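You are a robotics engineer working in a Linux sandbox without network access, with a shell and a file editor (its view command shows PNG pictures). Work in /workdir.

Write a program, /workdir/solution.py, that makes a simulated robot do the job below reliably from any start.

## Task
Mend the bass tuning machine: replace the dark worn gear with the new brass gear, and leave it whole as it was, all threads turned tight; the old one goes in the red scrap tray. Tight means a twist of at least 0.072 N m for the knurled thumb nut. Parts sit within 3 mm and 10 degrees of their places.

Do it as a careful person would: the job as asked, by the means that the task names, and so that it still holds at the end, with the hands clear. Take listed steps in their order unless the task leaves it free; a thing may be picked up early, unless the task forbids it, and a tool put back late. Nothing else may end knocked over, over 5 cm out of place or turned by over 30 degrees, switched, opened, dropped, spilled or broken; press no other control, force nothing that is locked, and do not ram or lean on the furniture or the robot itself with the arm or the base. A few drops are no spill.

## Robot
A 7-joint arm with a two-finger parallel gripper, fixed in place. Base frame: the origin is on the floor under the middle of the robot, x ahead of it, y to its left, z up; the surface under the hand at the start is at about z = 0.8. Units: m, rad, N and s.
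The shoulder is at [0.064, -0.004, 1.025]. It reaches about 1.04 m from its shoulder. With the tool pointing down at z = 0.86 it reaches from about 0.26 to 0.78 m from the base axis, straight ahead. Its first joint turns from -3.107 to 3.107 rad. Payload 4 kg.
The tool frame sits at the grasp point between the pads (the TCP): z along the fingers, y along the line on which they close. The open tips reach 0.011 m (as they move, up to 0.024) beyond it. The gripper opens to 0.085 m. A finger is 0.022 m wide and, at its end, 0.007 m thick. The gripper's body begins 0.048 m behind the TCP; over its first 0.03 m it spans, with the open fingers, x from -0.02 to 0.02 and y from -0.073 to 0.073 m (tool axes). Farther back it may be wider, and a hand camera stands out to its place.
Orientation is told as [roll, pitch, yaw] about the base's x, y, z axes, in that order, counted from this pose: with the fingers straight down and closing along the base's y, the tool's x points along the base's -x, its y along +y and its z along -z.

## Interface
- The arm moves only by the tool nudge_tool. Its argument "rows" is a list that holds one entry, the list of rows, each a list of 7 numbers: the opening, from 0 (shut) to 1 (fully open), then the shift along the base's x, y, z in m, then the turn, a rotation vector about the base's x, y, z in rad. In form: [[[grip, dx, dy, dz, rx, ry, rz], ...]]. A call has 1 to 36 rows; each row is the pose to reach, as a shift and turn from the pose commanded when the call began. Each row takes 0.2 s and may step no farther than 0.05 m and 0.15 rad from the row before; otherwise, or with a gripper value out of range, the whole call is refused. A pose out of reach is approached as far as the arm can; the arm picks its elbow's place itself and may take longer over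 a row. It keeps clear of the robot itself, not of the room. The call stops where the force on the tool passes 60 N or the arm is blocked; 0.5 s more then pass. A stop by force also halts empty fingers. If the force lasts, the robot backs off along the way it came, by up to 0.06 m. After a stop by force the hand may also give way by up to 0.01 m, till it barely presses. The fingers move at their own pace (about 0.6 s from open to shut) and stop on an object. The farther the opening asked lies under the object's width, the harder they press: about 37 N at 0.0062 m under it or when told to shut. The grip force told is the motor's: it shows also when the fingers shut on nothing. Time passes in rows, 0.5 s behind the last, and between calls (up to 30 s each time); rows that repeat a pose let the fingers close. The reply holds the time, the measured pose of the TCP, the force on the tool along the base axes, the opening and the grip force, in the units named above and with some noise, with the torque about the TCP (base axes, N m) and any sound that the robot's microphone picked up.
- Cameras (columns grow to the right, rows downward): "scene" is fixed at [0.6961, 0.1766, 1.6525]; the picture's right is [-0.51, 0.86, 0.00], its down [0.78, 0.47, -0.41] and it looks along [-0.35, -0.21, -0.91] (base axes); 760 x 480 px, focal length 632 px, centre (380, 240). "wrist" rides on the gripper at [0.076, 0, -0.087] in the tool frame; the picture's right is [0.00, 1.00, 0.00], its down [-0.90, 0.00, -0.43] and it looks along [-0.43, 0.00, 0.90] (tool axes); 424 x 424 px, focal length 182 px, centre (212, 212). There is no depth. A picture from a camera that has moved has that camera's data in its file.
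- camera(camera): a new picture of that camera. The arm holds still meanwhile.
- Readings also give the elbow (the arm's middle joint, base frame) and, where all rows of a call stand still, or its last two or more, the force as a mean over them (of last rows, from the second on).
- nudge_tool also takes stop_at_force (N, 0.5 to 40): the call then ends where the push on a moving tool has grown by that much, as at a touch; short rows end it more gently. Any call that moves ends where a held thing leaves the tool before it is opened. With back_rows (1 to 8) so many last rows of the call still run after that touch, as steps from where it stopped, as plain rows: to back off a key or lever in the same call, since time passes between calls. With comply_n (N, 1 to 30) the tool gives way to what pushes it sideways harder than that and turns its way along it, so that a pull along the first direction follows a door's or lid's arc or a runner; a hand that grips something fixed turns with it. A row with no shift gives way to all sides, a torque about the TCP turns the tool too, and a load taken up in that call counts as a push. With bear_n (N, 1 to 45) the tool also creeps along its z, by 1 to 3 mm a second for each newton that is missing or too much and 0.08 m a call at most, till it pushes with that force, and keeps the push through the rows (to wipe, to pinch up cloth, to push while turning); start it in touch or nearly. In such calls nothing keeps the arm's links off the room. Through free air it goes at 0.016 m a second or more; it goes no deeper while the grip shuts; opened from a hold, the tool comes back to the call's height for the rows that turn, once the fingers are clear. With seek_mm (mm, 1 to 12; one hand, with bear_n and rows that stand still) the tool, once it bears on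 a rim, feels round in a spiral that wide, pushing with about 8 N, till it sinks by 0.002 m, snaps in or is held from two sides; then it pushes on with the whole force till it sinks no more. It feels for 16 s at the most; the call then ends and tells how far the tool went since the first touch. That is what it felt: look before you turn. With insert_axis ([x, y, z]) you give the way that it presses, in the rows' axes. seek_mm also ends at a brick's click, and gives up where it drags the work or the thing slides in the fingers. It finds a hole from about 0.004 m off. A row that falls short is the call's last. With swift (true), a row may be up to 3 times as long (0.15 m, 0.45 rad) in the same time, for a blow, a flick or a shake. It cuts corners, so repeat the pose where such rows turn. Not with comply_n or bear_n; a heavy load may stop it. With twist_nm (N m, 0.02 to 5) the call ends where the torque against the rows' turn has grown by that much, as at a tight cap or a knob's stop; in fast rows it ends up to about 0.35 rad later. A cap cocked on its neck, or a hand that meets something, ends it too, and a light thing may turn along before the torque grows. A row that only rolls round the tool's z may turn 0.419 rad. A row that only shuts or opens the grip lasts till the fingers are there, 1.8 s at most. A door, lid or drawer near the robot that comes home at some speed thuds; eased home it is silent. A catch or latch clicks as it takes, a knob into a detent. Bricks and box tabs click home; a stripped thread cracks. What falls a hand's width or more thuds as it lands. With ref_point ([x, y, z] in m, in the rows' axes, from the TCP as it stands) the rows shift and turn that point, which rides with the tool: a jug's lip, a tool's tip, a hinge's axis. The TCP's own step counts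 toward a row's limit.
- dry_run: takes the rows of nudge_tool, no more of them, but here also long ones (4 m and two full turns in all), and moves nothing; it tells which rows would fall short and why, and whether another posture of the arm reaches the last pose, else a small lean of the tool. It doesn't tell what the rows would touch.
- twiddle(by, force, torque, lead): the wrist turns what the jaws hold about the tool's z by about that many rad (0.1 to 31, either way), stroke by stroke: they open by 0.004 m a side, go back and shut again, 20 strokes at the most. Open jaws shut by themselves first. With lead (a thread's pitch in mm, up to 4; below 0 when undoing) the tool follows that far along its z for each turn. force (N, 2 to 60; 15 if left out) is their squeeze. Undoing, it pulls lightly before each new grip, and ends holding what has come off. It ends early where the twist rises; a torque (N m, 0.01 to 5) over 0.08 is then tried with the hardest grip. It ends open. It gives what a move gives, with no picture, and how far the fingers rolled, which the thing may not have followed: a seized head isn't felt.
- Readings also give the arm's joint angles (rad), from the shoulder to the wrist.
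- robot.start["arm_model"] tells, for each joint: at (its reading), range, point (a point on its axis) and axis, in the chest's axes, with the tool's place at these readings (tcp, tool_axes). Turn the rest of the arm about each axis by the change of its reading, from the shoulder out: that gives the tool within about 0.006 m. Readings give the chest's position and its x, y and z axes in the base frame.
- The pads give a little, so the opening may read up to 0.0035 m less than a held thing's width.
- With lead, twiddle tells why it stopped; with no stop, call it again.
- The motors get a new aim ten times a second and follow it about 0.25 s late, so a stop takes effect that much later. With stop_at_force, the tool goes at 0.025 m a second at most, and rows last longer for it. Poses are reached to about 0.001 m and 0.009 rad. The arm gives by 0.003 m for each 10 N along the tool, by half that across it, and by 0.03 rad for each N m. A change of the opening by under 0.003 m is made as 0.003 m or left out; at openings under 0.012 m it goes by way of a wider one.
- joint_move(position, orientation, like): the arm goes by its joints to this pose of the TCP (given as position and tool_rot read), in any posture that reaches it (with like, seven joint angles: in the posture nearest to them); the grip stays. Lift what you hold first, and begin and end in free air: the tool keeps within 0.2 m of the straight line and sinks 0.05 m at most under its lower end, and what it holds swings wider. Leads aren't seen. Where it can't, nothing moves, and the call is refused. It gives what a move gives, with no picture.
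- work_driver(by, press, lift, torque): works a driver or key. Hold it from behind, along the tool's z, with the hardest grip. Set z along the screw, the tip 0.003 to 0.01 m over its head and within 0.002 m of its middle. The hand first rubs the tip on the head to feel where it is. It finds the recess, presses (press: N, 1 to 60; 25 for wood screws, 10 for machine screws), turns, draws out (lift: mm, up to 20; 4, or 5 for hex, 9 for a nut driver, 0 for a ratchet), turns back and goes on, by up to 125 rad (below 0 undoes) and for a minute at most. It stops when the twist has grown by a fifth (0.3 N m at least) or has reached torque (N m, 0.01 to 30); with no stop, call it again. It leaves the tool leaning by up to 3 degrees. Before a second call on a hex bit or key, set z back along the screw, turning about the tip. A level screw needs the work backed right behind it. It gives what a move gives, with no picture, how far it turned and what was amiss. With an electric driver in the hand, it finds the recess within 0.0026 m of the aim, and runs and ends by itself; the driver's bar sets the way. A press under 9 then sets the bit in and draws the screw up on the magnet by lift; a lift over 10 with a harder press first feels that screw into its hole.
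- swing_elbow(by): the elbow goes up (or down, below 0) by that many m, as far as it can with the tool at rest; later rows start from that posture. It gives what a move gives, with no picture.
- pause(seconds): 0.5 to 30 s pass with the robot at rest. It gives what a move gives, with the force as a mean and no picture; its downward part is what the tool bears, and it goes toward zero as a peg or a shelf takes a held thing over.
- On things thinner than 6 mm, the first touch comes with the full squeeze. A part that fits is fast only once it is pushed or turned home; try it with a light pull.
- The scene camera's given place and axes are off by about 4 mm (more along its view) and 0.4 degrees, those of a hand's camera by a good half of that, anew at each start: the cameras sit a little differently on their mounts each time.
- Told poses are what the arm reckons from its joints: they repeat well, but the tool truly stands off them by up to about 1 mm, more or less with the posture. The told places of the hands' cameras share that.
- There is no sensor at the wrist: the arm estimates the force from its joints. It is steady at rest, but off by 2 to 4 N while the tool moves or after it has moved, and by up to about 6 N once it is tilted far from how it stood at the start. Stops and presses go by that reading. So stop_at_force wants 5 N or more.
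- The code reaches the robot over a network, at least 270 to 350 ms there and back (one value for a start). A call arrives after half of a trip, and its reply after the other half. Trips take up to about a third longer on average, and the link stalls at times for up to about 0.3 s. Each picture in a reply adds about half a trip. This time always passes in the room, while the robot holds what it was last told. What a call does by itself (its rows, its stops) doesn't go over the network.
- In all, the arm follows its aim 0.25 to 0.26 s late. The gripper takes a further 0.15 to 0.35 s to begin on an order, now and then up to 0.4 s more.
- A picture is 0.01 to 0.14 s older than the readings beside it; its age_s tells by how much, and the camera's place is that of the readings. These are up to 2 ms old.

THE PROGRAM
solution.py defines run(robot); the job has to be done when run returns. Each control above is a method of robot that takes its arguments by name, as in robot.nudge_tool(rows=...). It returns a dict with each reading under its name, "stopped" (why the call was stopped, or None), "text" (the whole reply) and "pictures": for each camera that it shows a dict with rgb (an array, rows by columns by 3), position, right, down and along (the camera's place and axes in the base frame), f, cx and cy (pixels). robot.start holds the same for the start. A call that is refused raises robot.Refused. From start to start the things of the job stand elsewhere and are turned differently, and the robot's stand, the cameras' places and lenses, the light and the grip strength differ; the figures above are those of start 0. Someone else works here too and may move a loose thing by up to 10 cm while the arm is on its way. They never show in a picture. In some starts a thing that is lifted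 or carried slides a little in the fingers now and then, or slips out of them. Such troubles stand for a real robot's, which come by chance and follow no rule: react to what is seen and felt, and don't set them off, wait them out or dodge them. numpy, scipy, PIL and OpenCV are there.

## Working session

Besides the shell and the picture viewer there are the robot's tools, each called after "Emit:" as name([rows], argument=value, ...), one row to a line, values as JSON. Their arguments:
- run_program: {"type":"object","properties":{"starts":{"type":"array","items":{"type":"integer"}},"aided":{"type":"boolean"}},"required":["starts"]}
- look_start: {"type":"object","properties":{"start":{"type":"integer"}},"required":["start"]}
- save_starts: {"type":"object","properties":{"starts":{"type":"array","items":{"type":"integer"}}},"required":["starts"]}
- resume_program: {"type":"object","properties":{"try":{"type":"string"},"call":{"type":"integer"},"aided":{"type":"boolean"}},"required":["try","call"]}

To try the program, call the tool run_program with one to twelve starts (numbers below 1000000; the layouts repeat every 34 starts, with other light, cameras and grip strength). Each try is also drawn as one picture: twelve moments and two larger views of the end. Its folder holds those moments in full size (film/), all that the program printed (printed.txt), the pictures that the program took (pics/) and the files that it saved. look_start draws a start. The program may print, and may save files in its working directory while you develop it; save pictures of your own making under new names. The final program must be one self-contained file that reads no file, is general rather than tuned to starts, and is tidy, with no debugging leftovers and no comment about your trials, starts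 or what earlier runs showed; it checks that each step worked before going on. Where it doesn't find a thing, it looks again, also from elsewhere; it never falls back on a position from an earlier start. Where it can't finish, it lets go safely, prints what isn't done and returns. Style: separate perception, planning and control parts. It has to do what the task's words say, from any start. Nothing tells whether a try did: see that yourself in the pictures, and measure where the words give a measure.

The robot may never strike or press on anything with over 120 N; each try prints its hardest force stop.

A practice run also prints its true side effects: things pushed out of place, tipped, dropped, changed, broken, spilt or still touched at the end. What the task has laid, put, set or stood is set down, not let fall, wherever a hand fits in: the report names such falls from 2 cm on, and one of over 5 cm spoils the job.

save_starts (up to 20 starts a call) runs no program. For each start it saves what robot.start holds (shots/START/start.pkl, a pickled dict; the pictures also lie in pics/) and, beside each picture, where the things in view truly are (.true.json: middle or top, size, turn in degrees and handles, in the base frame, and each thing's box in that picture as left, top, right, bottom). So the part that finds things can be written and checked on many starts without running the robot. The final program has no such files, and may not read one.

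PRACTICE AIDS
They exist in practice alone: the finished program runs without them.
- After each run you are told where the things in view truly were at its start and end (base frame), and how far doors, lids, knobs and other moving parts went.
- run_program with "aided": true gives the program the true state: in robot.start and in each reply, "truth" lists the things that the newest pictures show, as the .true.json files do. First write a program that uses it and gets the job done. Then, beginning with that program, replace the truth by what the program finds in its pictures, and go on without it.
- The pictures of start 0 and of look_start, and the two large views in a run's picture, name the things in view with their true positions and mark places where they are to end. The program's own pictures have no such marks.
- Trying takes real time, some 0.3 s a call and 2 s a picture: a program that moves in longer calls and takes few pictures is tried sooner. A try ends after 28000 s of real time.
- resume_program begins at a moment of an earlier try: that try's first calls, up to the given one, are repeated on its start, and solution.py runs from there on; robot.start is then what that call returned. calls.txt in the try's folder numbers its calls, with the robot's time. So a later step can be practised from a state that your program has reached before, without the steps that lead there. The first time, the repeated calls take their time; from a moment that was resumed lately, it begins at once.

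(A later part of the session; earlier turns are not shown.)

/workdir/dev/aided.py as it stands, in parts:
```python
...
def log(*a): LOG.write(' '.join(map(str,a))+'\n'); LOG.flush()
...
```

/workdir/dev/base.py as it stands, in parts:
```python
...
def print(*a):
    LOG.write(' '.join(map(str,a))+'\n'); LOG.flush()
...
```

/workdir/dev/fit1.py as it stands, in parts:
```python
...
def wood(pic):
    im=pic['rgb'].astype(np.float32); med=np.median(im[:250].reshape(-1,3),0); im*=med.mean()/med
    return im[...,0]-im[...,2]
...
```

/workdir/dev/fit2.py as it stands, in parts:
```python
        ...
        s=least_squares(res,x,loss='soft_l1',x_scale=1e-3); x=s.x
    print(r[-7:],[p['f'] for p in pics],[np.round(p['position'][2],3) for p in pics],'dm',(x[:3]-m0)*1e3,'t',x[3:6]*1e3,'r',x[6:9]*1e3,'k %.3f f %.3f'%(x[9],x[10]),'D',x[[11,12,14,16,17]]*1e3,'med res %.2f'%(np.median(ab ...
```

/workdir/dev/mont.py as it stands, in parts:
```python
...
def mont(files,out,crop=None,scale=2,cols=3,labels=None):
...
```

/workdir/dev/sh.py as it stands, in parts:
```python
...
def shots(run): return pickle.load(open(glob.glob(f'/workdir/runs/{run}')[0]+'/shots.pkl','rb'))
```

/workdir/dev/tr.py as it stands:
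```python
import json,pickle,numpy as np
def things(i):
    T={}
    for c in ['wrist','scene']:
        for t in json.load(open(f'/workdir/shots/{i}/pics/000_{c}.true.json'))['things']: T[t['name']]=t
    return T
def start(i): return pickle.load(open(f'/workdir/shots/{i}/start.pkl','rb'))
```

View /workdir/view/a.png

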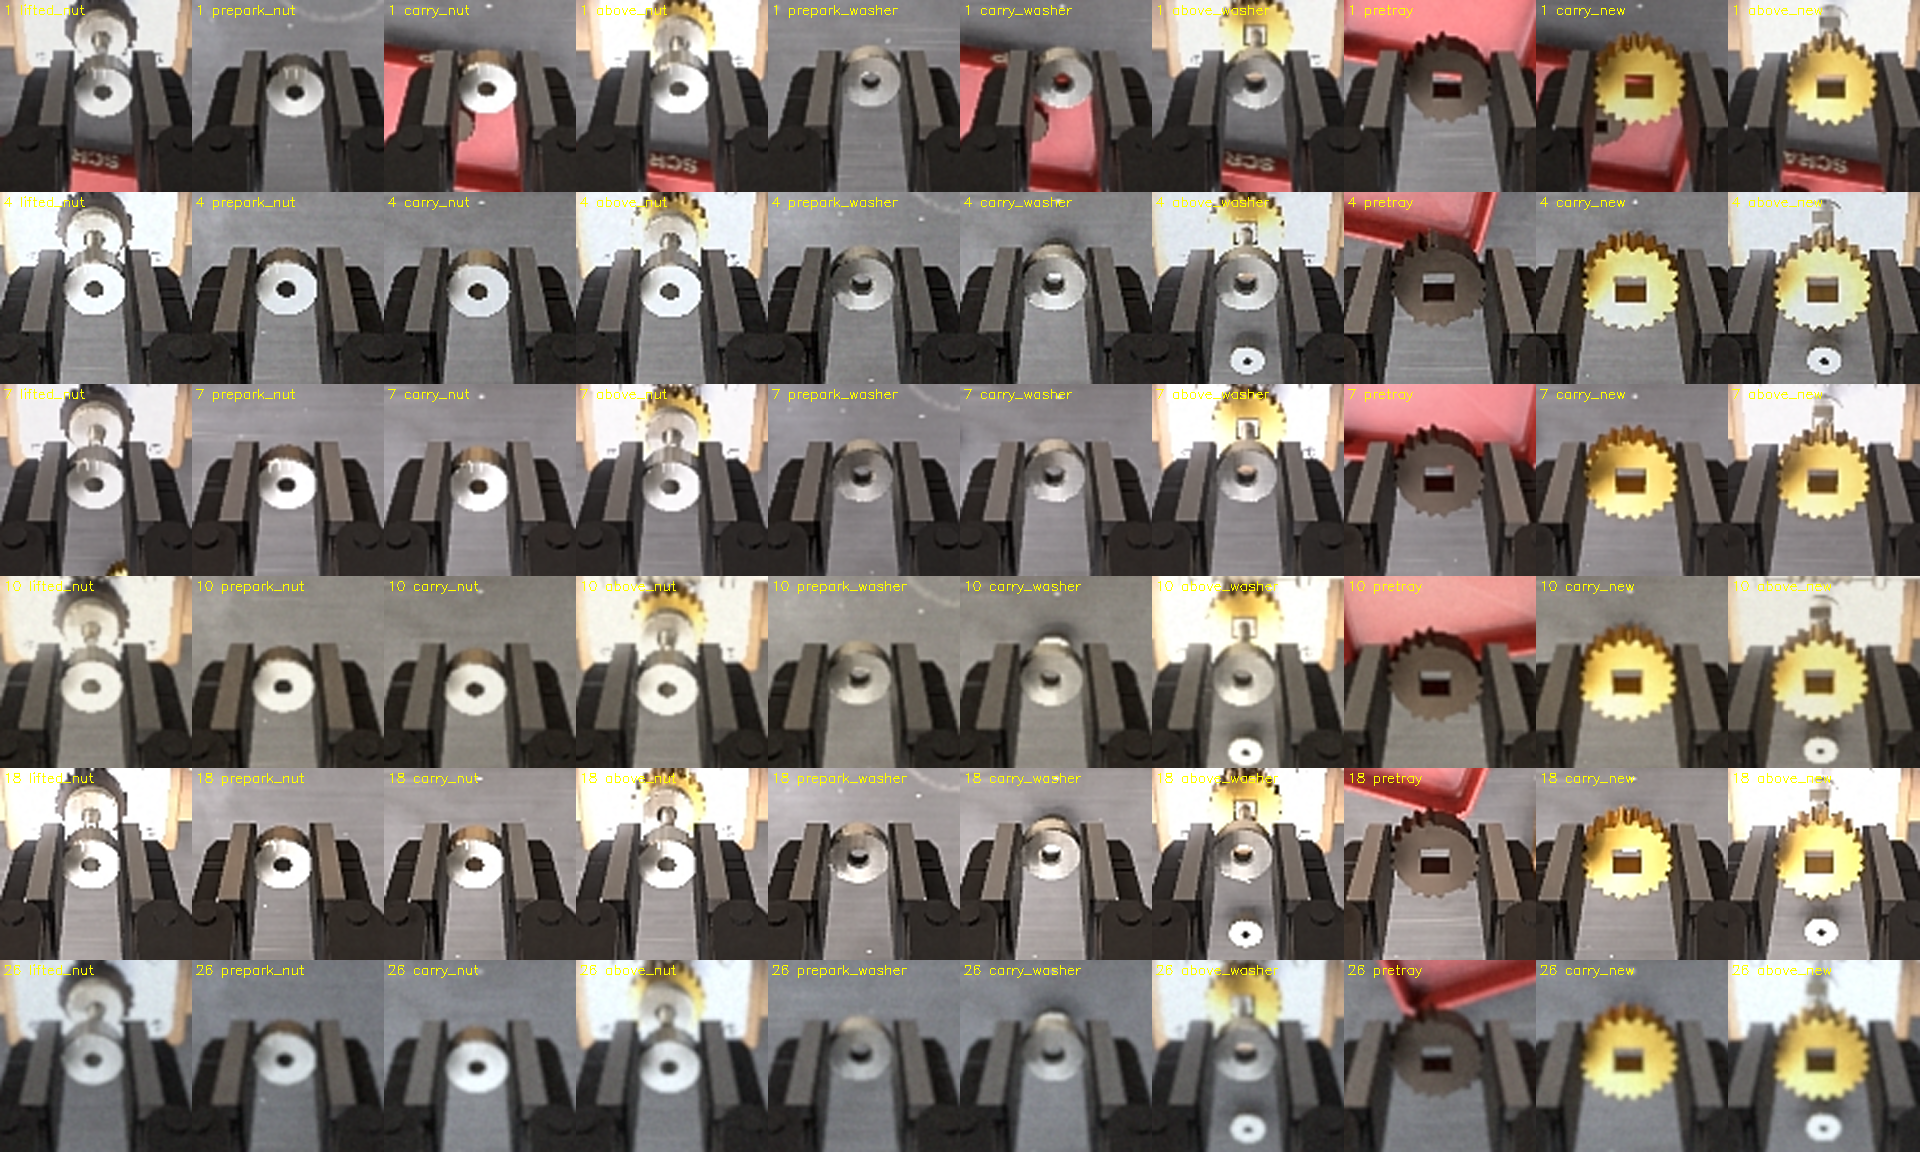

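```bash
mkdir -p /workdir/src; cd /workdir/src; cat > a_model.py <<'E'
"""Mend a bass tuning machine: swap its worn gear for the new brass one.

The thumb nut and the washer come off and are set aside, the worn gear goes into the scrap
tray, and the new gear, the washer and the nut go back on; the nut is then turned tight.

The file has four parts: the things' shapes, perception, planning and control.
Units are m, rad and N. The machine's own frame has its origin on the bench under the post,
u toward the worm and v to the left of that.
"""
from dataclasses import dataclass, replace

import cv2
import numpy as np
from scipy.ndimage import gaussian_filter1d, map_coordinates, maximum_filter
from scipy.optimize import least_squares
from scipy.spatial.transform import Rotation


# ======================================================================================
# Shapes of the things and of the robot
# ======================================================================================

@dataclass(frozen=True)
class Part:
    """A ring-shaped part of the stack on the post."""
    name: str
    radius: float       # half-way up the teeth or the knurl
    bore: float         # half the width of the hole
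    height: float
    seat: float         # height of its underside over the bench when it is fitted
    width: float        # what the jaws read when they hold it
    square: bool = False
    dark: bool = False

    @property
    def top(self):
        return self.seat + self.height


OLD_GEAR = Part('worn gear', 0.013, 0.0045, 0.009, 0.044, 0.0275, square=True, dark=True)
NEW_GEAR = Part('brass gear', 0.013, 0.0045, 0.009, 0.044, 0.0275, square=True)
WASHER = Part('washer', 0.0095, 0.003, 0.006, 0.053, 0.0189)
NUT = Part('thumb nut', 0.009, 0.0025, 0.011, 0.059, 0.0179)

NOMINAL_BENCH = 0.8
BASE = (0.0324, 0.0586, 0.006)      # the machine's wooden foot: half u, half v, height
BLOCK = (0.0277, 0.035, 0.040)      # the wooden block on it
PLATE = (0.023, 0.030, 0.043)       # the steel plate on the block
KEY = (0.0195, -0.080, 0.048)       # middle of the clover key: u, v, height
TRAY_FLOOR, TRAY_RIM = 0.004, 0.020

SHOULDER = np.array([0.06, 0.0, 1.025])
FULL_OPENING = 0.085
TIP_REACH = 0.0237                  # how far the nearly shut finger tips reach past the TCP
CAMERA_SIDE, CAMERA_UP = 0.076, 0.087


def unit(angle):
    return np.stack([np.cos(angle), np.sin(angle)], -1)


def wrap(angle, period=2 * np.pi):
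    return (angle + period / 2) % period - period / 2


def turned(points, angle):
    """Points in the plane, turned about the origin."""
    points = np.asarray(points, float)
    return points[..., :1] * unit(angle) + points[..., 1:2] * unit(angle + np.pi / 2)


def at_height(xy, z):
    xy = np.asarray(xy, float)
    return np.concatenate([xy, np.broadcast_to(z, xy.shape[:-1])[..., None]], -1)


@dataclass(frozen=True)
class Machine:
    """Where the tuning machine stands."""
    post: np.ndarray
    heading: float
    bench: float

    def to_world(self, uv):
        return self.post + turned(uv, self.heading)

    def to_local(self, xy):
        return turned(np.asarray(xy)[..., :2] - self.post, -self.heading)


E
cat > b_perception.py <<'E'
# ======================================================================================
# Perception
# ======================================================================================

@dataclass(frozen=True)
class Grid:
    """A square patch of a level plane; rows run along x and columns along y."""
    centre: np.ndarray
    half: float
    cell: float

    @property
    def middle(self):
        return int(round(self.half / self.cell))

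    def points(self):
        steps = np.arange(-self.middle, self.middle + 1) * self.cell
        return self.centre + np.stack(np.meshgrid(steps, steps, indexing='ij'), -1)

    def place(self, index):
        return self.centre + (np.asarray(index) - self.middle) * self.cell

    def lookup(self, values, xy):
        index = np.rint((xy - self.centre) / self.cell).astype(int) + self.middle
        index = index.clip(0, 2 * self.middle)
        return values[index[..., 0], index[..., 1]]


class View:
    """A picture with its camera, and colour channels measured against the bench's grey."""

    def __init__(self, picture, mount_error=np.zeros(6)):
        self.told_position = np.array(picture['position'], float)
        self.told_axes = np.array([picture[k] for k in ('right', 'down', 'along')], float)
        self.focal = picture['f']
        self.middle = np.array([picture['cx'], picture['cy']]) - 0.5
        self.correct(mount_error)
        rgb = picture['rgb'].astype(np.float32)
        red, green, blue = np.moveaxis((rgb + 6) / (self._bench_colour(rgb) + 6), -1, 0)
        warm, yellow = np.log(red / green), np.log(green / blue)
        self.light = np.log((red + green) / 2)
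        self.warmth = red - blue
        self.yellow = yellow
        self.red = np.clip((warm - 2 * np.abs(yellow) - 0.05) / 0.1, 0, 1)
        self.wood = np.clip((np.minimum(warm, yellow) - 0.03) / 0.08, 0, 1) * (1 - self.red)
        self.tint = np.hypot(warm, yellow)

    def correct(self, mount_error):
        """Allow for the camera's shift and turn on its mount, both in its own axes."""
        self.position = self.told_position + mount_error[:3] @ self.told_axes
        self.axes = Rotation.from_rotvec(mount_error[3:]).as_matrix() @ self.told_axes

    def _bench_colour(self, rgb):
        """The commonest colour at bench height in the arm's working range."""
        xy = Grid(SHOULDER[:2], 0.75, 0.01).points()
        near = np.linalg.norm(xy - SHOULDER[:2], axis=-1)
        points = at_height(xy[(near > 0.3) & (near < 0.75) & (xy[..., 0] > 0.1)], NOMINAL_BENCH)
        pixels = self.project(points)
        inside = ((pixels > 0) & (pixels < np.array(rgb.shape[1::-1]) - 1)).all(-1)
        if inside.sum() < 50:
            return np.median(rgb.reshape(-1, 3), 0)
        columns, rows = np.unique(np.rint(pixels[inside]).astype(int), axis=0).T
        colours = rgb[rows, columns] + 1
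        level = colours.mean(1)
        plain = (level > 45) & (level < 190) & (np.ptp(colours, axis=1) < 0.25 * level)
        colours = colours[plain] if plain.sum() > 20 else colours
        level = colours.mean(1, keepdims=True)
        return (np.median(colours / level, 0) * np.median(level)).astype(np.float32)

    def project(self, points):
        local = (points - self.position) @ self.axes.T
        return self.middle + self.focal * local[..., :2] / np.maximum(local[..., 2:], 1e-3)

    def sample(self, channel, points, outside=0.0):
        pixels = np.moveaxis(self.project(points), -1, 0)[::-1]
        return map_coordinates(channel, pixels, order=1, cval=outside)

    def plan(self, channel, grid, z, outside=0.0):
        """The channel as it would look from straight above if all were at height z."""
        return self.sample(channel, at_height(grid.points(), z), outside)


def find_edges(view, channel, points, normals, reach):
    """Along each level normal: the offset and steepness (per mm) of the sharpest rise."""
    step = 0.0002
    offsets = np.arange(-reach, reach + step / 2, step)
    lines = points[:, None] + offsets[:, None] * at_height(normals, 0.0)[:, None]
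    slope = gaussian_filter1d(view.sample(channel, lines), 3, axis=1, order=1, mode='nearest')
    peak = slope.argmax(1).clip(1, len(offsets) - 2)
    before, best, after = (slope[np.arange(len(points)), peak + k] for k in (-1, 0, 1))
    fraction = np.clip(0.5 * (before - after) / np.minimum(before - 2 * best + after, -1e-9), -1, 1)
    return offsets[peak] + step * fraction, best * 0.001 / step


def strongest_peaks(score, grid, spacing, least, most=6):
    """Indices of the best local maxima of a score map."""
    crest = (score == maximum_filter(score, int(spacing / grid.cell) | 1)) & (score >= least)
    chosen = []
    for index in sorted(np.argwhere(crest), key=lambda i: -score[tuple(i)]):
        if all(np.linalg.norm(index - other) * grid.cell > spacing / 2 for other in chosen):
            chosen.append(index)
            if len(chosen) == most:
                break
    return chosen


# ---- The machine ----

def spot_machines(view, bench):
    """Rough poses of whatever looks like the machine, as (score, Machine), best first."""
    grid = Grid(np.array([0.4, 0.0]), 0.8, 0.004)
    bright = np.clip(view.light / 0.4, 0, 1) * (1 - np.maximum(view.wood, view.red))
    layers = [view.plan(view.wood, grid, bench + BASE[2]),
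              view.plan(view.wood, grid, bench + PLATE[2], outside=1.0),
              view.plan(bright, grid, bench + KEY[2])]
    offsets = Grid(np.zeros(2), 0.11, grid.cell).points()
    headings = np.radians(np.arange(0, 360, 6))
    scores = []
    for heading in headings:
        local = turned(offsets, -heading)
        u, v = np.abs(local[..., 0]), np.abs(local[..., 1])
        beyond = np.maximum(u - BASE[0], v - BASE[1])
        from_key = np.linalg.norm(local - KEY[:2], axis=-1)
        foot = (u < BASE[0] - 0.003) & (v > BLOCK[1] + 0.003) & (v < BASE[1] - 0.003)
        around = (beyond > 0.008) & (beyond < 0.02)
        plate = (u < PLATE[0] - 0.003) & (v < PLATE[1] - 0.003)
        key, by_key = from_key < 0.012, (from_key > 0.024) & (from_key < 0.03) & (v > 0.075)
        kernels = [foot / foot.sum() - around / around.sum(), -0.7 * plate / plate.sum(),
                   0.5 * (key / key.sum() - by_key / by_key.sum())]
        scores.append(sum(cv2.filter2D(layer, -1, kernel.astype(np.float32))
                          for layer, kernel in zip(layers, kernels)))
    best, best_heading = np.max(scores, 0), headings[np.argmax(scores, 0)]
    best[np.linalg.norm(grid.points() - SHOULDER[:2], axis=-1) > 0.8] = 0
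    return [(best[tuple(i)], Machine(grid.place(i), best_heading[tuple(i)], bench))
            for i in strongest_peaks(best, grid, 0.1, 0.6, most=3)]


def machine_outline(machine):
    """Points on the machine's wooden edges, with level normals that point onto the wood."""
    lines = [((-PLATE[0], -0.024), (-PLATE[0], 0.024), PLATE[2], (-1, 0), 14)]
    for side in (-1, 1):
        foot_end, plate_end = side * BASE[1], side * PLATE[1]
        lines += [((-0.016, plate_end), (0.008, plate_end), PLATE[2], (0, side), 10),
                  ((-0.026, foot_end), (0.004, foot_end), BASE[2], (0, -side), 10),
                  ((-BASE[0], side * 0.047), (-BASE[0], side * 0.054), BASE[2], (1, 0), 4)]
    lines += [((0.008, BASE[1]), (0.026, BASE[1]), BASE[2], (0, -1), 6),
              ((BASE[0], 0.047), (BASE[0], 0.054), BASE[2], (-1, 0), 4),
              ((-BLOCK[0], -0.031), (-BLOCK[0], 0.031), BLOCK[2], (1, 0), 14)]
    points = np.vstack([at_height(machine.to_world(np.linspace(a, b, n)), machine.bench + z)
                        for a, b, z, _, n in lines])
    normals = np.vstack([np.tile(normal, (n, 1)) for *_, normal, n in lines])
    return points, turned(normals, machine.heading)


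def measure_machine(views, guess):
    """Fit the machine's pose and the wrist camera's mount error to views from several sides.

    Returns both, and the share of the outline that was found where the fit puts it.
    """
    prior = np.array([0.004] * 3 + [0.004] * 3)

    def posed(x):
        for view in views:
            view.correct(x[3:])
        return Machine(x[:2], x[2], guess.bench)

    def misses(x, edges):
        points, _ = machine_outline(posed(x))
        return np.concatenate([((view.project(points) - pixels) * across).sum(1)[sharp]
                               for view, (pixels, across, sharp) in zip(views, edges)])

    x = np.r_[guess.post, guess.heading, np.zeros(6)]
    for reach in (0.008, 0.005, 0.003, 0.002, 0.002):
        points, normals = machine_outline(posed(x))
        edges = []
        for view in views:
            offset, steepness = find_edges(view, view.warmth, points, normals, reach)
            found = points + at_height(offset[:, None] * normals, 0.0)
            pixels = view.project(found)
            along = view.project(found + at_height(1e-4 * turned(normals, np.pi / 2), 0.0)) - pixels
            across = turned(along, np.pi / 2) / np.linalg.norm(along, axis=1, keepdims=True)
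            edges.append((pixels, across, steepness > 0.05))
        x = least_squares(lambda x: np.r_[misses(x, edges) / 0.3, x[3:] / prior], x,
                          loss='soft_l1' if reach > 0.004 else 'cauchy', x_scale=1e-3).x
    share = (np.abs(misses(x, edges)) < 0.8).sum() / (len(views) * len(points))
    return posed(x), x[3:], share


# ---- The loose parts ----

@dataclass(frozen=True)
class Sighting:
    """A part seen lying flat: the middle of its top face, and the turn of a square bore."""
    top: np.ndarray
    turn: float
    score: float

    @property
    def xy(self):
        return self.top[:2]


def spot_rings(view, part, centre, half, z, least=0.55):
    """Sightings of rings like this part, with their top face at height z, best first."""
    grid = Grid(np.asarray(centre[:2]), half + 0.02, 0.001)
    light = cv2.GaussianBlur(view.plan(view.light, grid, z), (0, 0), 0.7)
    sign = -1 if part.dark else 1
    rim_gap, bore_gap = (0.003, 0.003) if part.square else (0.002, 0.002)

    def shifted(offset):
        shift = np.float32([[1, 0, -offset[1] / grid.cell], [0, 1, -offset[0] / grid.cell]])
        return cv2.warpAffine(light, shift, light.shape[::-1], borderMode=cv2.BORDER_REPLICATE)

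    outward = grid.points() - view.position[:2]
    slant = outward / (view.position[2] - z)
    rim, bore = [], []
    for direction in unit(np.arange(16) * np.pi / 8):
        face = shifted(direction * (part.radius - rim_gap))
        wall = np.maximum(-slant @ direction, 0) * part.height
        spots = grid.points() + direction * (part.radius + rim_gap + wall[..., None])
        rim.append(np.clip(sign * (face - grid.lookup(light, spots)) / 0.25, -1, 1))
        hole = shifted(direction * (part.bore + bore_gap)) - shifted(direction * part.bore * 0.3)
        bore.append(np.clip(sign * hole / 0.2, -1, 1))
    rim, bore = np.mean(rim, 0), np.mean(bore, 0)
    score = cv2.GaussianBlur(rim * (0.6 + 0.4 * bore), (0, 0), 0.7) * (rim > 0)
    score[np.abs(grid.points() - grid.centre).max(-1) > half] = 0
    return [Sighting(at_height(grid.place(i), z), 0.0, score[tuple(i)])
            for i in strongest_peaks(score, grid, 2 * part.radius, least)]


def measure_ring(view, part, sighting):
    """Sharpen a sighting by the edges of the ring's top face."""
    top, turn = sighting.top.copy(), sighting.turn
    light = np.exp(view.light) * (-1 if part.dark else 1)
    directions = unit(np.arange(88) * np.pi / 44)
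    for reach in (0.003, 0.002, 0.002):
        slant = (top[:2] - view.position[:2]) / (view.position[2] - top[2])
        clear = directions[directions @ slant * part.height > -0.001]
        rim = top + at_height(clear * part.radius, 0.0)
        offsets, steepness = find_edges(view, light, rim, -clear, reach)
        rows = [np.c_[clear, np.ones(len(clear)), np.zeros(len(clear))]]
        values, weights = [-offsets], [steepness > 0.3 * np.median(steepness)]
        if part.square:
            turn = bore_turn(view, part, top, light)
            normals = np.repeat(unit(turn + np.arange(4) * np.pi / 2), 9, 0)
            spread = np.tile(np.linspace(-0.0025, 0.0025, 9), 4)[:, None]
            edge = normals * part.bore + spread * turned(normals, np.pi / 2)
        else:
            normals = directions[::2]
            edge = normals * part.bore
        offsets, steepness = find_edges(view, light, top + at_height(edge, 0.0), normals, reach)
        rows.append(np.c_[normals, np.zeros(len(normals)), np.ones(len(normals))])
        values.append(offsets)
        weights.append(steepness > 0.3 * np.median(steepness))
        rows, values, weights = (np.concatenate(a) for a in (rows, values, weights))
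        fit = least_squares(lambda x: np.r_[(rows @ x - values)[weights], 2 * x[2:]] / 0.0006,
                            np.zeros(4), loss='soft_l1', x_scale=1e-3)
        top[:2] += fit.x[:2]
    return replace(sighting, top=top, turn=turn)


def bore_turn(view, part, top, light):
    """The direction of a side of the square bore, from its four-fold pattern of light."""
    angles = np.arange(72) * np.pi / 36
    rings = np.linspace(0.9, 1.6, 8)[:, None, None] * part.bore * unit(angles)
    profile = view.sample(light, top + at_height(rings, 0.0)).mean(0)
    return np.angle((profile * np.exp(4j * angles)).sum()) / 4


E
cat > /workdir/dev/P.py <<'E'
import sys
exec(open('/workdir/src/a_model.py').read()+open('/workdir/src/b_perception.py').read())
np.set_printoptions(precision=2,suppress=True,linewidth=200)
E
cd /workdir/dev; cat > t1.py <<'E'
from P import *; from tr import *; import time
for i in range(34):
    T=things(i); s=start(i); m=np.array(T['dark worn gear']['centre'][:2]); th=np.radians(T['dark worn gear']['yaw']+90)
    out=f'{i:2d} '
    for c in ('scene','wrist'):
        t=time.time(); v=View(s['pictures'][c]); r=spot_machines(v,0.8)
        out+=f'| {c} '+' '.join(f'{sc:.2f}({np.linalg.norm(M.post-m)*1e3:.0f},{np.degrees(wrap(M.heading-th)):.0f})' for sc,M in r)
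        g=np.array(T['new brass gear']['centre'][:2])
        r=spot_rings(v,NEW_GEAR,m,0.35,0.809,0.5)
        out+=' G '+' '.join(f'{x.score:.2f}({np.linalg.norm(x.xy-g)*1e3:.0f})' for x in r[:3])
    print(out,'%.1fs'%(time.time()-t))
E
python t1.py
```

```text
 0 | scene 1.16(10,0) 0.78(89,-84) 0.68(90,174) G 1.00(6) 0.62(219) 0.58(89)| wrist 1.39(4,0) 0.73(459,108) 0.71(303,114) G 1.00(3) 0.61(232) 1.9s
 1 | scene 1.31(9,0) 0.64(142,138) 0.62(96,-6) G 1.00(5) 0.65(222) 0.57(203)| wrist 1.16(9,0) 0.71(131,120) 0.68(223,78) G 1.00(4) 0.83(288) 0.78(255) 2.0s
 2 | scene 1.29(4,3) 0.70(86,-75) 0.61(95,177) G 1.00(1) 0.63(256) 0.60(102)| wrist 1.29(6,3) 0.72(331,177) 0.71(89,-3) G 1.00(5) 0.89(138) 0.84(229) 1.9s
 3 | scene 1.07(7,0) 0.77(90,-84) 0.75(76,90) G 1.00(12) 0.68(293) 0.67(311)| wrist 1.31(5,0) 0.69(263,60) 0.69(450,-60) G 1.00(1) 0.78(227) 0.77(340) 1.9s
 4 | scene 1.36(14,0) 0.68(93,-6) 0.60(296,72) G 1.00(13) 0.70(144) 0.70(245)| wrist 0.81(19,18) 0.64(318,6) 0.63(301,-114) G 1.00(3) 0.75(142) 0.68(243) 1.9s
 5 | scene 1.36(9,0) 0.68(91,-6) G 1.00(10) 0.64(282) 0.62(302)| wrist 0.64(7,0) G 1.00(3) 0.84(348) 0.70(188) 1.9s
 6 | scene 1.22(11,0) 0.71(92,-84) 0.67(101,174) G 1.00(11) 0.69(278) 0.67(147)| wrist 1.34(5,0) 0.73(150,-156) 0.67(92,-6) G 1.00(1) 0.80(184) 0.56(458) 1.9s
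 7 | scene 1.24(7,0) 0.77(77,90) G 1.00(6) 0.72(402) 0.71(298)| wrist 1.08(4,0) G 1.00(2) 0.75(261) 0.75(195) 1.8s
 8 | scene 1.39(12,0) 0.80(69,90) 0.67(93,-6) G 1.00(8) 0.65(339) 0.64(374)| wrist 1.24(4,0) 0.72(87,12) 0.62(76,-180) G 1.00(3) 0.62(201) 0.57(259) 1.7s
 9 | scene 1.33(5,0) 0.73(100,174) 0.60(84,-6) G 1.00(8) 0.67(370) 0.64(222)| wrist 1.21(13,12) G 0.99(3) 0.79(142) 0.57(249) 1.7s
10 | scene 1.33(9,0) 0.69(138,-150) 0.63(90,-6) G 1.00(7) 0.63(89) 0.62(123)| wrist  G 0.71(332) 0.61(333) 0.54(509) 1.7s
11 | scene 1.27(11,3) 0.65(74,-81) G 1.00(16) 0.52(139) 0.50(126)| wrist 1.08(2,3) 0.67(134,117) 0.65(79,105) G 1.00(2) 0.84(74) 0.82(290) 1.7s
12 | scene 1.37(1,0) 0.90(75,108) 0.72(88,-6) G 1.00(6) 0.66(326) 0.65(359)| wrist 0.95(5,6) 0.68(292,162) 0.64(96,-24) G 1.00(1) 0.74(251) 0.55(357) 1.7s
13 | scene 1.30(4,0) 0.71(96,0) 0.60(93,-72) G 1.00(1) 0.55(425)| wrist 1.27(4,0) 0.81(490,-180) 0.67(84,156) G 1.00(1) 0.78(157) 0.77(141) 1.6s
14 | scene 1.29(4,0) 0.96(81,84) 0.66(94,174) G 1.00(4) 0.68(290) 0.68(390)| wrist 1.10(2,0) 0.61(227,84) G 1.00(2) 0.85(239) 0.71(255) 1.6s
15 | scene 1.37(1,0) 0.66(86,120) 0.62(98,-168) G 1.00(3) 0.66(316) 0.64(286)| wrist 0.99(1,0) 0.87(86,114) G 1.00(7) 0.79(140) 0.75(229) 1.6s
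16 | scene 1.36(2,0) 0.63(94,0) 0.63(90,-180) G 1.00(4) 0.66(283) 0.65(292)| wrist 1.40(4,0) 0.68(90,-6) 0.67(308,114) G 1.00(1) 0.61(293) 0.52(272) 1.5s
17 | scene 1.27(9,0) 0.74(73,90) 0.69(88,174) G 1.00(7) 0.67(271) 0.64(279)| wrist 1.34(5,0) 0.82(247,60) 0.68(85,24) G 1.00(2) 0.67(167) 0.61(440) 1.6s
18 | scene 1.40(5,0) 0.69(86,-78) 0.64(96,0) G 1.00(5) 0.70(237) 0.64(350)| wrist 1.11(5,6) 0.84(248,60) 0.60(83,12) G 1.00(2) 0.79(356) 0.73(341) 1.6s
19 | scene 1.05(3,0) 0.72(86,-84) 0.70(80,90) G 1.00(4) 0.63(322) 0.59(431)| wrist  G 0.65(330) 0.62(272) 0.59(252) 1.7s
20 | scene 1.31(2,0) 0.66(94,174) 0.62(92,12) G 1.00(1) 0.53(304) 0.50(162)| wrist 0.91(13,12) G 1.00(1) 0.79(244) 0.73(465) 1.6s
21 | scene 1.25(2,0) 0.75(84,90) 0.61(102,-180) G 1.00(7) 0.65(354) 0.64(464)| wrist 1.31(6,0) 0.78(252,60) 0.67(489,-168) G 1.00(2) 0.72(173) 0.66(283) 1.6s
22 | scene 1.35(10,0) 0.61(90,174) G 1.00(4) 0.64(449) 0.59(333)| wrist 1.05(5,0) 0.87(75,102) 0.70(76,-30) G 1.00(5) 0.77(172) 0.72(299) 1.6s
23 | scene 1.39(8,0) 0.87(69,90) 0.62(93,-6) G 1.00(10) 0.75(346) 0.67(276)| wrist 1.00(4,0) 0.71(272,-180) G 1.00(4) 0.81(187) 0.73(274) 1.7s
24 | scene 1.27(4,0) 0.72(96,-6) 0.61(76,-180) G 1.00(2) 0.52(426)| wrist 0.83(17,0) 0.70(257,162) 0.64(82,-138) G 1.00(6) 0.90(165) 0.74(270) 1.7s
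25 | scene 1.32(7,0) 0.65(80,-78) 0.62(89,12) G 1.00(8) 0.59(191) 0.52(72)| wrist 0.81(2,-180) 0.76(446,114) 0.62(82,-24) G 0.75(71) 0.70(148) 0.56(302) 1.7s
26 | scene 1.34(12,0) 0.75(98,-72) 0.61(80,174) G 1.00(6) 0.60(173) 0.53(220)| wrist 0.94(4,-6) 0.79(74,90) G 1.00(4) 0.81(324) 0.76(355) 1.7s
27 | scene 1.33(1,0) 0.89(73,90) 0.72(88,0) G 1.00(4) 0.62(354) 0.58(453)| wrist 0.88(13,0) 0.63(72,174) G 1.00(6) 0.80(186) 0.67(290) 1.7s
28 | scene 1.35(4,0) 0.72(96,174) 0.70(90,-78) G 1.00(3) 0.63(185) 0.60(214)| wrist 1.30(8,6) 0.76(104,-180) G 1.00(2) 0.81(107) 0.59(360) 1.6s
29 | scene 1.26(9,0) 0.77(73,90) 0.61(144,162) G 1.00(7) 0.69(196) 0.69(217)| wrist 0.68(58,132) 0.62(478,42) G 1.00(6) 0.72(108) 0.66(221) 1.8s
30 | scene 1.13(13,0) 0.74(93,90) 0.63(74,-84) G 1.00(16) 0.61(379) 0.60(185)| wrist 1.08(2,0) 0.68(90,120) G 0.84(400) 0.79(179) 0.69(444) 1.6s
31 | scene 1.24(4,0) 0.69(96,0) 0.65(94,-72) G 1.00(3) 0.57(246) 0.52(267)| wrist 0.86(11,0) 0.76(293,-66) G 0.98(7) 0.60(217) 0.59(620) 1.5s
32 | scene 1.12(5,0) 0.76(81,90) 0.66(81,-84) G 1.00(3) 0.62(202) 0.58(233)| wrist 1.06(4,0) 0.71(83,-48) 0.68(135,120) G 1.00(3) 0.80(79) 0.77(288) 1.5s
33 | scene 1.23(5,0) 0.74(81,90) 0.64(94,174) G 1.00(1) 0.67(348) 0.67(342)| wrist 1.30(2,0) 0.65(90,-6) G 1.00(3) 0.87(255) 0.87(265) 1.6s
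```

```bash
cd /workdir/dev; cat > t2.py <<'E'
from P import *; from sh import *; import time
N=dict(old='dark worn gear',new='new brass gear',washer='white thrust washer',nut='knurled thumb nut')
PT=dict(old=OLD_GEAR,new=NEW_GEAR,washer=WASHER,nut=NUT)
rng=np.random.default_rng(0)
for r in (1,4,7,10,18,26):
    SS=shots(f'011_start{r}'); S={s['tag']:s for s in SS}
    T=S['mo1']['truth'][N['old']]; m=np.array(T['centre'][:2]); th=np.radians(T['yaw']+90)
    print('== start',r)
    for tags in (('mo1','mo2'),('mo1','mo2','mq0'),('mo1','mo2','mo0','mq0','mq1','mq2'),('mo1','mo2','mo0')):
        V=[View(S[t]['pic']) for t in tags]
        c=spot_machines(V[0],0.8)[0]
        t=time.time(); M,e,share=measure_machine(V,c[1])
        print(tags,'%.2f'%c[0],'dm',(M.post-m)*1e3,'%.2f'%np.degrees(wrap(M.heading-th)),e*1e3,'share %.2f'%share,'%.1fs'%(time.time()-t))
    out=[]
    for s in SS:
        t=s['tag'].split('_')
        if t[0] in('far','pre','carry','prepark','hand'):
            v=View(s['pic'],e); p=PT[t[1]]; T=s['truth'][N[t[1]]]; c=np.array(T['centre']); z=0.8+p.height if t[0] in('far','pre') else c[2]+p.height/2
            R=spot_rings(v,p,c[:2]+rng.normal(0,.002,2),0.02,z,0.3)
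            if not R: out.append(s['tag']+' NONE'); continue
            x=measure_ring(v,p,R[0]); d=(x.xy-c[:2]-(M.post-m))*1e3; d=turned(d,-s['rot'][2])
            out.append(f"{s['tag']} {x.score:.2f} ({d[0]:.1f},{d[1]:.1f})"+(f" {wrap(np.degrees(x.turn)-T['yaw'],90):.0f}°" if p.square else ''))
    print(' | '.join(out))
E
python t2.py
```

```text
== start 1
('mo1', 'mo2') 1.19 dm [ 0.92 -0.5 ] -0.17 [-2.09  1.35 -3.44  2.41  2.49  0.89] share 1.00 0.1s
('mo1', 'mo2', 'mq0') 1.19 dm [ 0.93 -0.49] 0.24 [-1.93  1.49 -3.32  1.49  0.29  7.64] share 0.96 0.1s
('mo1', 'mo2', 'mo0', 'mq0', 'mq1', 'mq2') 1.19 dm [ 0.97 -0.47] 0.17 [-1.97  1.9  -3.12 -1.04  0.29  6.91] share 0.94 0.1s
('mo1', 'mo2', 'mo0') 1.19 dm [ 0.95 -0.49] -0.16 [-2.12  1.41 -3.41  2.17  2.11  1.01] share 1.00 0.1s
prepark_nut 0.84 (-0.2,-0.2) | prepark_washer 0.87 (0.3,-0.5) | far_new 1.00 (0.1,1.0) -0° | pre_new 0.93 (0.2,0.2) 0° | hand_new 1.00 (0.4,-0.0) -1° | prepark_new 1.00 (0.3,-0.2) -1° | far_new 1.00 (0.2,-0.4) -1° | pre_new 1.00 (-0.1,-0.5) 1° | hand_new 1.00 (-0.5,-0.2) 2° | carry_new 1.00 (0.2,-0.8) 1° | far_washer 1.00 (0.5,-0.2) | pre_washer 1.00 (0.2,-0.1) | hand_washer 0.97 (0.1,-1.0) | carry_washer 0.83 (-0.1,0.0) | far_nut 1.00 (0.0,-0.4) | pre_nut 1.00 (-0.4,-0.2) | hand_nut 0.94 (-1.2,0.1) | carry_nut 0.82 (-0.9,-0.0)
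== start 4
('mo1', 'mo2') 0.89 dm [ 0.22 -0.63] -179.23 [ -3.95   0.85   5.45   0.71 -26.94  -0.27] share 0.68 0.2s
('mo1', 'mo2', 'mq0') 0.89 dm [ 0.25 -0.64] -179.96 [ 0.35  1.07  5.68 -1.37 -0.82 -1.05] share 0.64 0.2s
('mo1', 'mo2', 'mo0', 'mq0', 'mq1', 'mq2') 0.89 dm [ 0.24 -0.62] -179.96 [ 0.65  1.49  5.72 -3.46  1.01 -0.95] share 0.58 0.2s
('mo1', 'mo2', 'mo0') 0.89 dm [ 0.24 -0.65] -179.88 [ 0.8   1.    5.43 -0.23  1.06  0.51] share 0.68 0.1s
prepark_nut 0.98 (0.1,-0.5) | prepark_washer 0.70 (0.1,0.4) | far_new 1.00 (-0.2,0.0) 0° | pre_new 1.00 (-0.6,0.3) 1° | hand_new 1.00 (0.3,0.1) 0° | carry_new 1.00 (-0.1,-0.3) -0° | far_washer 1.00 (-0.4,0.2) | pre_washer 1.00 (-0.8,0.4) | hand_washer 0.87 (-0.1,-0.1) | carry_washer 0.90 (0.8,-0.2) | far_nut 1.00 (-0.3,-0.4) | pre_nut 1.00 (-0.5,-0.4) | hand_nut 0.97 (-0.1,-0.3) | carry_nut 0.97 (0.4,0.3)
== start 7
('mo1', 'mo2') 1.25 dm [-0.   -0.73] -0.01 [ 0.43  0.91 -0.65 -5.05  0.88  0.37] share 1.00 0.1s
('mo1', 'mo2', 'mq0') 1.25 dm [ 0.01 -0.73] -0.11 [ 0.54  0.98 -0.64 -5.36  2.26 -0.9 ] share 0.96 0.1s
('mo1', 'mo2', 'mo0', 'mq0', 'mq1', 'mq2') 1.25 dm [-0.04 -0.72] -0.09 [ 0.6   1.27 -0.58 -6.74  1.68  0.2 ] share 0.95 0.2s
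('mo1', 'mo2', 'mo0') 1.25 dm [ 0.03 -0.71] -0.06 [ 0.32  0.9  -0.59 -5.14 -0.04 -0.05] share 1.00 0.1s
prepark_nut 0.88 (0.3,-0.4) | prepark_washer 0.56 (1.1,-0.3) | far_new 1.00 (-0.6,0.0) -0° | pre_new 1.00 (-0.1,0.4) -0° | hand_new 1.00 (0.2,-0.4) -3° | carry_new 0.98 (0.5,-0.2) 2° | far_washer 1.00 (0.1,-0.1) | pre_washer 1.00 (-0.1,-0.0) | hand_washer 0.89 (1.2,-0.8) | carry_washer 0.73 (0.4,-1.0) | far_nut 1.00 (0.5,0.2) | pre_nut 1.00 (0.5,-0.2) | hand_nut 0.96 (-0.2,-0.3) | carry_nut 0.83 (0.6,0.1)
== start 10
('mo1', 'mo2') 1.28 dm [ 0.32 -0.24] -0.01 [ 1.17 -1.93  3.35 -3.72 -1.55 -0.65] share 1.00 0.1s
('mo1', 'mo2', 'mq0') 1.28 dm [ 0.34 -0.24] -0.14 [ 1.28 -1.79  3.47 -4.72 -0.06 -2.21] share 0.95 0.1s
('mo1', 'mo2', 'mo0', 'mq0', 'mq1', 'mq2') 1.28 dm [ 0.26 -0.27] 0.14 [ 1.66 -1.75  3.41 -4.85  0.66  2.74] share 0.91 0.2s
('mo1', 'mo2', 'mo0') 1.28 dm [ 0.29 -0.29] -0.01 [ 1.42 -2.13  3.31 -2.83  0.48 -0.31] share 1.00 0.1s
prepark_nut 0.99 (0.4,-0.2) | prepark_washer 0.73 (0.7,-0.4) | far_new 1.00 (-0.4,-0.5) 0° | pre_new 1.00 (-0.9,-0.4) 2° | hand_new 0.88 (-0.4,-0.0) 3° | prepark_new 0.41 (7.0,0.1) -11° | far_new 1.00 (-0.6,-0.2) -1° | pre_new 1.00 (-0.9,-0.1) 0° | hand_new 1.00 (-0.5,-0.2) 1° | carry_new 1.00 (-0.0,-0.6) 0° | far_washer 1.00 (0.2,0.4) | pre_washer 1.00 (0.2,0.3) | hand_washer 0.93 (0.7,0.0) | carry_washer 0.94 (0.0,-0.4) | far_nut 1.00 (0.5,-0.4) | pre_nut 1.00 (0.3,-0.3) | hand_nut 0.98 (-0.3,-0.3) | carry_nut 0.99 (-0.7,-0.1)
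== start 18
('mo1', 'mo2') 0.88 dm [-0.68  0.07] -179.79 [-0.07  0.39 -3.81 -2.15 -5.03 -1.03] share 0.65 0.3s
('mo1', 'mo2', 'mq0') 0.88 dm [0.44 0.07] 179.85 [ 1.92  0.53 -3.58 -3.48  1.51 -3.97] share 0.64 0.1s
('mo1', 'mo2', 'mo0', 'mq0', 'mq1', 'mq2') 0.88 dm [0.5  0.03] -179.91 [ 1.67  1.3  -3.27 -7.56 -0.23 -1.79] share 0.59 0.2s
('mo1', 'mo2', 'mo0') 0.88 dm [0.53 0.06] -179.87 [ 1.65  0.41 -3.77 -2.37 -0.94 -0.43] share 0.67 0.1s
prepark_nut 0.77 (-0.1,-0.2) | prepark_washer 0.65 (0.2,-0.3) | far_new 1.00 (-0.3,-0.2) 0° | pre_new 1.00 (-0.3,0.1) 0° | far_new 1.00 (0.2,0.3) 0° | pre_new 1.00 (0.0,0.3) -0° | hand_new 1.00 (1.0,0.8) 1° | carry_new 0.99 (0.7,0.5) -0° | far_washer 1.00 (-0.3,0.3) | pre_washer 0.99 (-0.3,0.2) | hand_washer 0.91 (-0.5,-0.2) | carry_washer 0.80 (1.0,0.5) | far_nut 1.00 (-0.0,-0.4) | pre_nut 1.00 (-0.0,-0.1) | hand_nut 0.93 (-0.3,0.2) | carry_nut 0.78 (-0.4,0.2)
== start 26
('mo1', 'mo2') 1.34 dm [-1.62 -0.17] 0.47 [ 1.22 -0.87  3.45  3.74  0.56  0.26] share 1.00 0.1s
('mo1', 'mo2', 'mq0') 1.34 dm [-1.62 -0.16] 0.24 [ 1.27 -0.86  3.29  4.38  2.37 -2.76] share 0.93 0.1s
('mo1', 'mo2', 'mo0', 'mq0', 'mq1', 'mq2') 1.34 dm [-1.6  -0.14] 0.18 [ 1.09 -0.76  3.35  3.68  1.79 -4.24] share 0.86 0.2s
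('mo1', 'mo2', 'mo0') 1.34 dm [-1.62 -0.16] 0.49 [ 1.06 -0.87  3.42  3.87 -0.4  -0.08] share 1.00 0.1s
prepark_nut 0.97 (-0.7,0.7) | prepark_washer 0.75 (-0.3,0.9) | far_new 1.00 (-1.1,-0.5) -1° | pre_new 1.00 (-0.7,-0.1) 0° | far_new 1.00 (-0.8,0.1) -0° | pre_new 1.00 (-1.3,0.2) 0° | hand_new 1.00 (-1.3,-0.1) 0° | carry_new 1.00 (-0.3,0.6) 1° | far_washer 1.00 (-0.6,0.5) | pre_washer 1.00 (-1.4,1.2) | hand_washer 0.94 (-0.2,0.1) | carry_washer 0.91 (-0.5,0.6) | far_nut 1.00 (-0.3,0.6) | pre_nut 1.00 (-0.5,0.8) | hand_nut 0.99 (-1.0,0.8) | carry_nut 0.99 (-1.2,0.6)
```

```bash
cd /workdir/dev; grep -A1 -E "^(twiddle|TOUCH|INS|SEEK|DOWN)" ../runs/011_start26/log.txt | grep -v "^move\|^--\|^REL" | cut -c1-230; python - <<'E'
from tr import *; import numpy as np
A=[start(i) for i in range(34)]
print(np.ptp([a['chest position'] for a in A],axis=0), A[0]['arm_model'].keys())
for j in A[0]['arm_model']['joints'] if 'joints' in A[0]['arm_model'] else []: print(j)
print(np.ptp([a['arm_model']['joints'][0]['point'] for a in A],axis=0))
print(np.min([a['position'] for a in A],0),np.max([a['position'] for a in A],0), np.abs([a['tool_rot'][:2] for a in A]).max())
E
cat > t3.py <<'E'
from P import *; from sh import *; from mont import mont
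ims=[];L=[]
for r in (1,4,7,10,18,26):
    S={}
    for s in shots(f'011_start{r}'): S.setdefault(s['tag'],s)
    for t in ('wide','far_new','tray','tray2'):
        v=View(S[t]['pic']); im=S[t]['pic']['rgb'][:240,:,::-1].copy()
        o=np.zeros_like(im); sl=slice(0,240)
        o[v.light[sl]>0.5]=(255,255,255); o[v.light[sl]<-0.6]=(255,0,0); o[v.tint[sl]>0.16]=(0,160,0); o[v.wood[sl]>0.5]=(0,160,255); o[v.red[sl]>0.5]=(0,0,255)
        ims.append(np.vstack([im,o])); L.append(f'{r} {t}')
mont(ims,'/workdir/view/a.png',scale=0.58,cols=8,labels=L)
E
python t3.py
```

```text
TOUCH t 30.9 [0.1798, 0.5649, 0.8936] [-0.001, -0.002, -1.572] F [-0.8, 0.3, 2.0] w 0.0083 0.1 q7 0.426 stopped in row 15: the force on the tool changed by as much as was asked; the commanded pose now lies on the row's line, as fa
twiddle t 114.2 [0.1786, 0.5649, 0.8876] [0.0, 0.005, 1.403] F [-0.4, -0.9, 0.8] w 0.0281 0.0 q7 2.763  
    rolled -15.533
twiddle t 182.7 [0.1785, 0.5657, 0.8894] [-0.012, 0.014, 1.396] F [-0.2, 0.2, -0.7] w 0.0281 0.0 q7 2.716  
    rolled -12.566
twiddle t 248.8 [0.1777, 0.565, 0.8973] [-0.024, 0.012, 1.569] F [-1.5, -0.1, -1.9] w 0.0176 29.5 q7 2.862 it has come off its thread and is still held 
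    rolled -12.741
DOWN t 263.0 [0.18, 0.4658, 0.8281] [0.002, 0.0, -1.564] F [-0.5, -0.6, 0.5] w 0.0176 18.5 q7 0.077 stopped in row 10: the force on the tool changed by as much as was asked; the commanded pose now lies on the row's line, as far al
DOWN t 285.1 [0.09, 0.4647, 0.8256] [0.0, 0.002, -1.573] F [-1.3, -0.5, 0.3] w 0.0187 18.3 q7 -0.136 stopped in row 12: the force on the tool changed by as much as was asked; the commanded pose now lies on the row's line, as far a
DOWN t 312.1 [0.0121, 0.6208, 0.8453] [-0.005, -0.003, -1.573] F [-1.1, 0.6, -0.3] w 0.0277 17.8 q7 -0.206  
INS t 354.6 [0.1792, 0.5653, 0.8705] [-0.002, -0.002, -1.573] F [-1.9, 1.2, 1.1] w 0.0277 17.3 q7 0.066 stopped in row 36: the force on the tool changed by as much as was asked; the commanded pose now lies on the row's line, as fa
INS t 383.3 [0.1791, 0.565, 0.891] [0.0, 0.002, -1.573] F [-2.7, 1.2, 1.6] w 0.0187 17.6 q7 0.058 stopped in row 15: the force on the tool changed by as much as was asked; the commanded pose now lies on the row's line, as far alon
SEEK t 394.6 [0.1785, 0.5658, 0.8772] [0.012, -0.005, -1.58] F [-0.1, 0.0, 0.6] w 0.0187 18.0 q7 0.035 stopped in row 2: it sank and bears again, or is held from two sides; the commanded pose is now the measured one 
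  SHOT seek_washer [('old', [0.013, 0.621, 0.808], 0.0, 0), ('new', [0.18, 0.565, 0.849], -90.0, 0), ('washer', [0.18, 0.565, 0.856], 3.0, 0), ('nut', [0.181, 0.466, 0.805], -10.0, 0), ('tray', [0.033, 0.647, 0.81], 20.0, 0)]
INS t 396.6 [0.1781, 0.5663, 0.877] [0.012, -0.005, -1.58] F [0.5, -1.0, 4.1] w 0.0187 18.2 q7 0.035  
INS t 424.0 [0.1788, 0.5661, 0.8892] [-0.003, 0.003, -1.569] F [-3.7, -0.2, 3.8] w 0.0169 16.0 q7 0.052  
twiddle t 486.0 [0.1787, 0.5644, 0.8862] [0.0, -0.012, 1.216] F [-1.1, 0.8, -1.0] w 0.0259 0.0 q7 -3.023  
    rolled 16.057
twiddle t 556.4 [0.1784, 0.5647, 0.8828] [-0.009, -0.003, 1.211] F [0.1, -0.5, -0.4] w 0.0256 0.0 q7 -3.035  
    rolled 15.708
twiddle t 608.9 [0.178, 0.5647, 0.8821] [0.009, 0.007, -2.079] F [-0.7, -0.6, 0.3] w 0.0259 0.0 q7 -0.438 the twist at the wrist rose to the torque asked for 
    rolled 6.405
TOUCH t 617.3 [0.1802, 0.5648, 0.8935] [0.001, 0.0, -1.567] F [-2.4, -0.3, 1.6] w 0.0079 0.0 q7 0.024 stopped in row 16: the force on the tool changed by as much as was asked; the commanded pose now lies on the row's line, as far 
[0.0005 0.0004 0.0005] dict_keys(['at', 'range', 'point', 'axis', 'slides', 'tcp', 'tool_axes'])Traceback (most recent call last):
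  File "<stdin>", line 5, in <module>
KeyError: 'joints'
```

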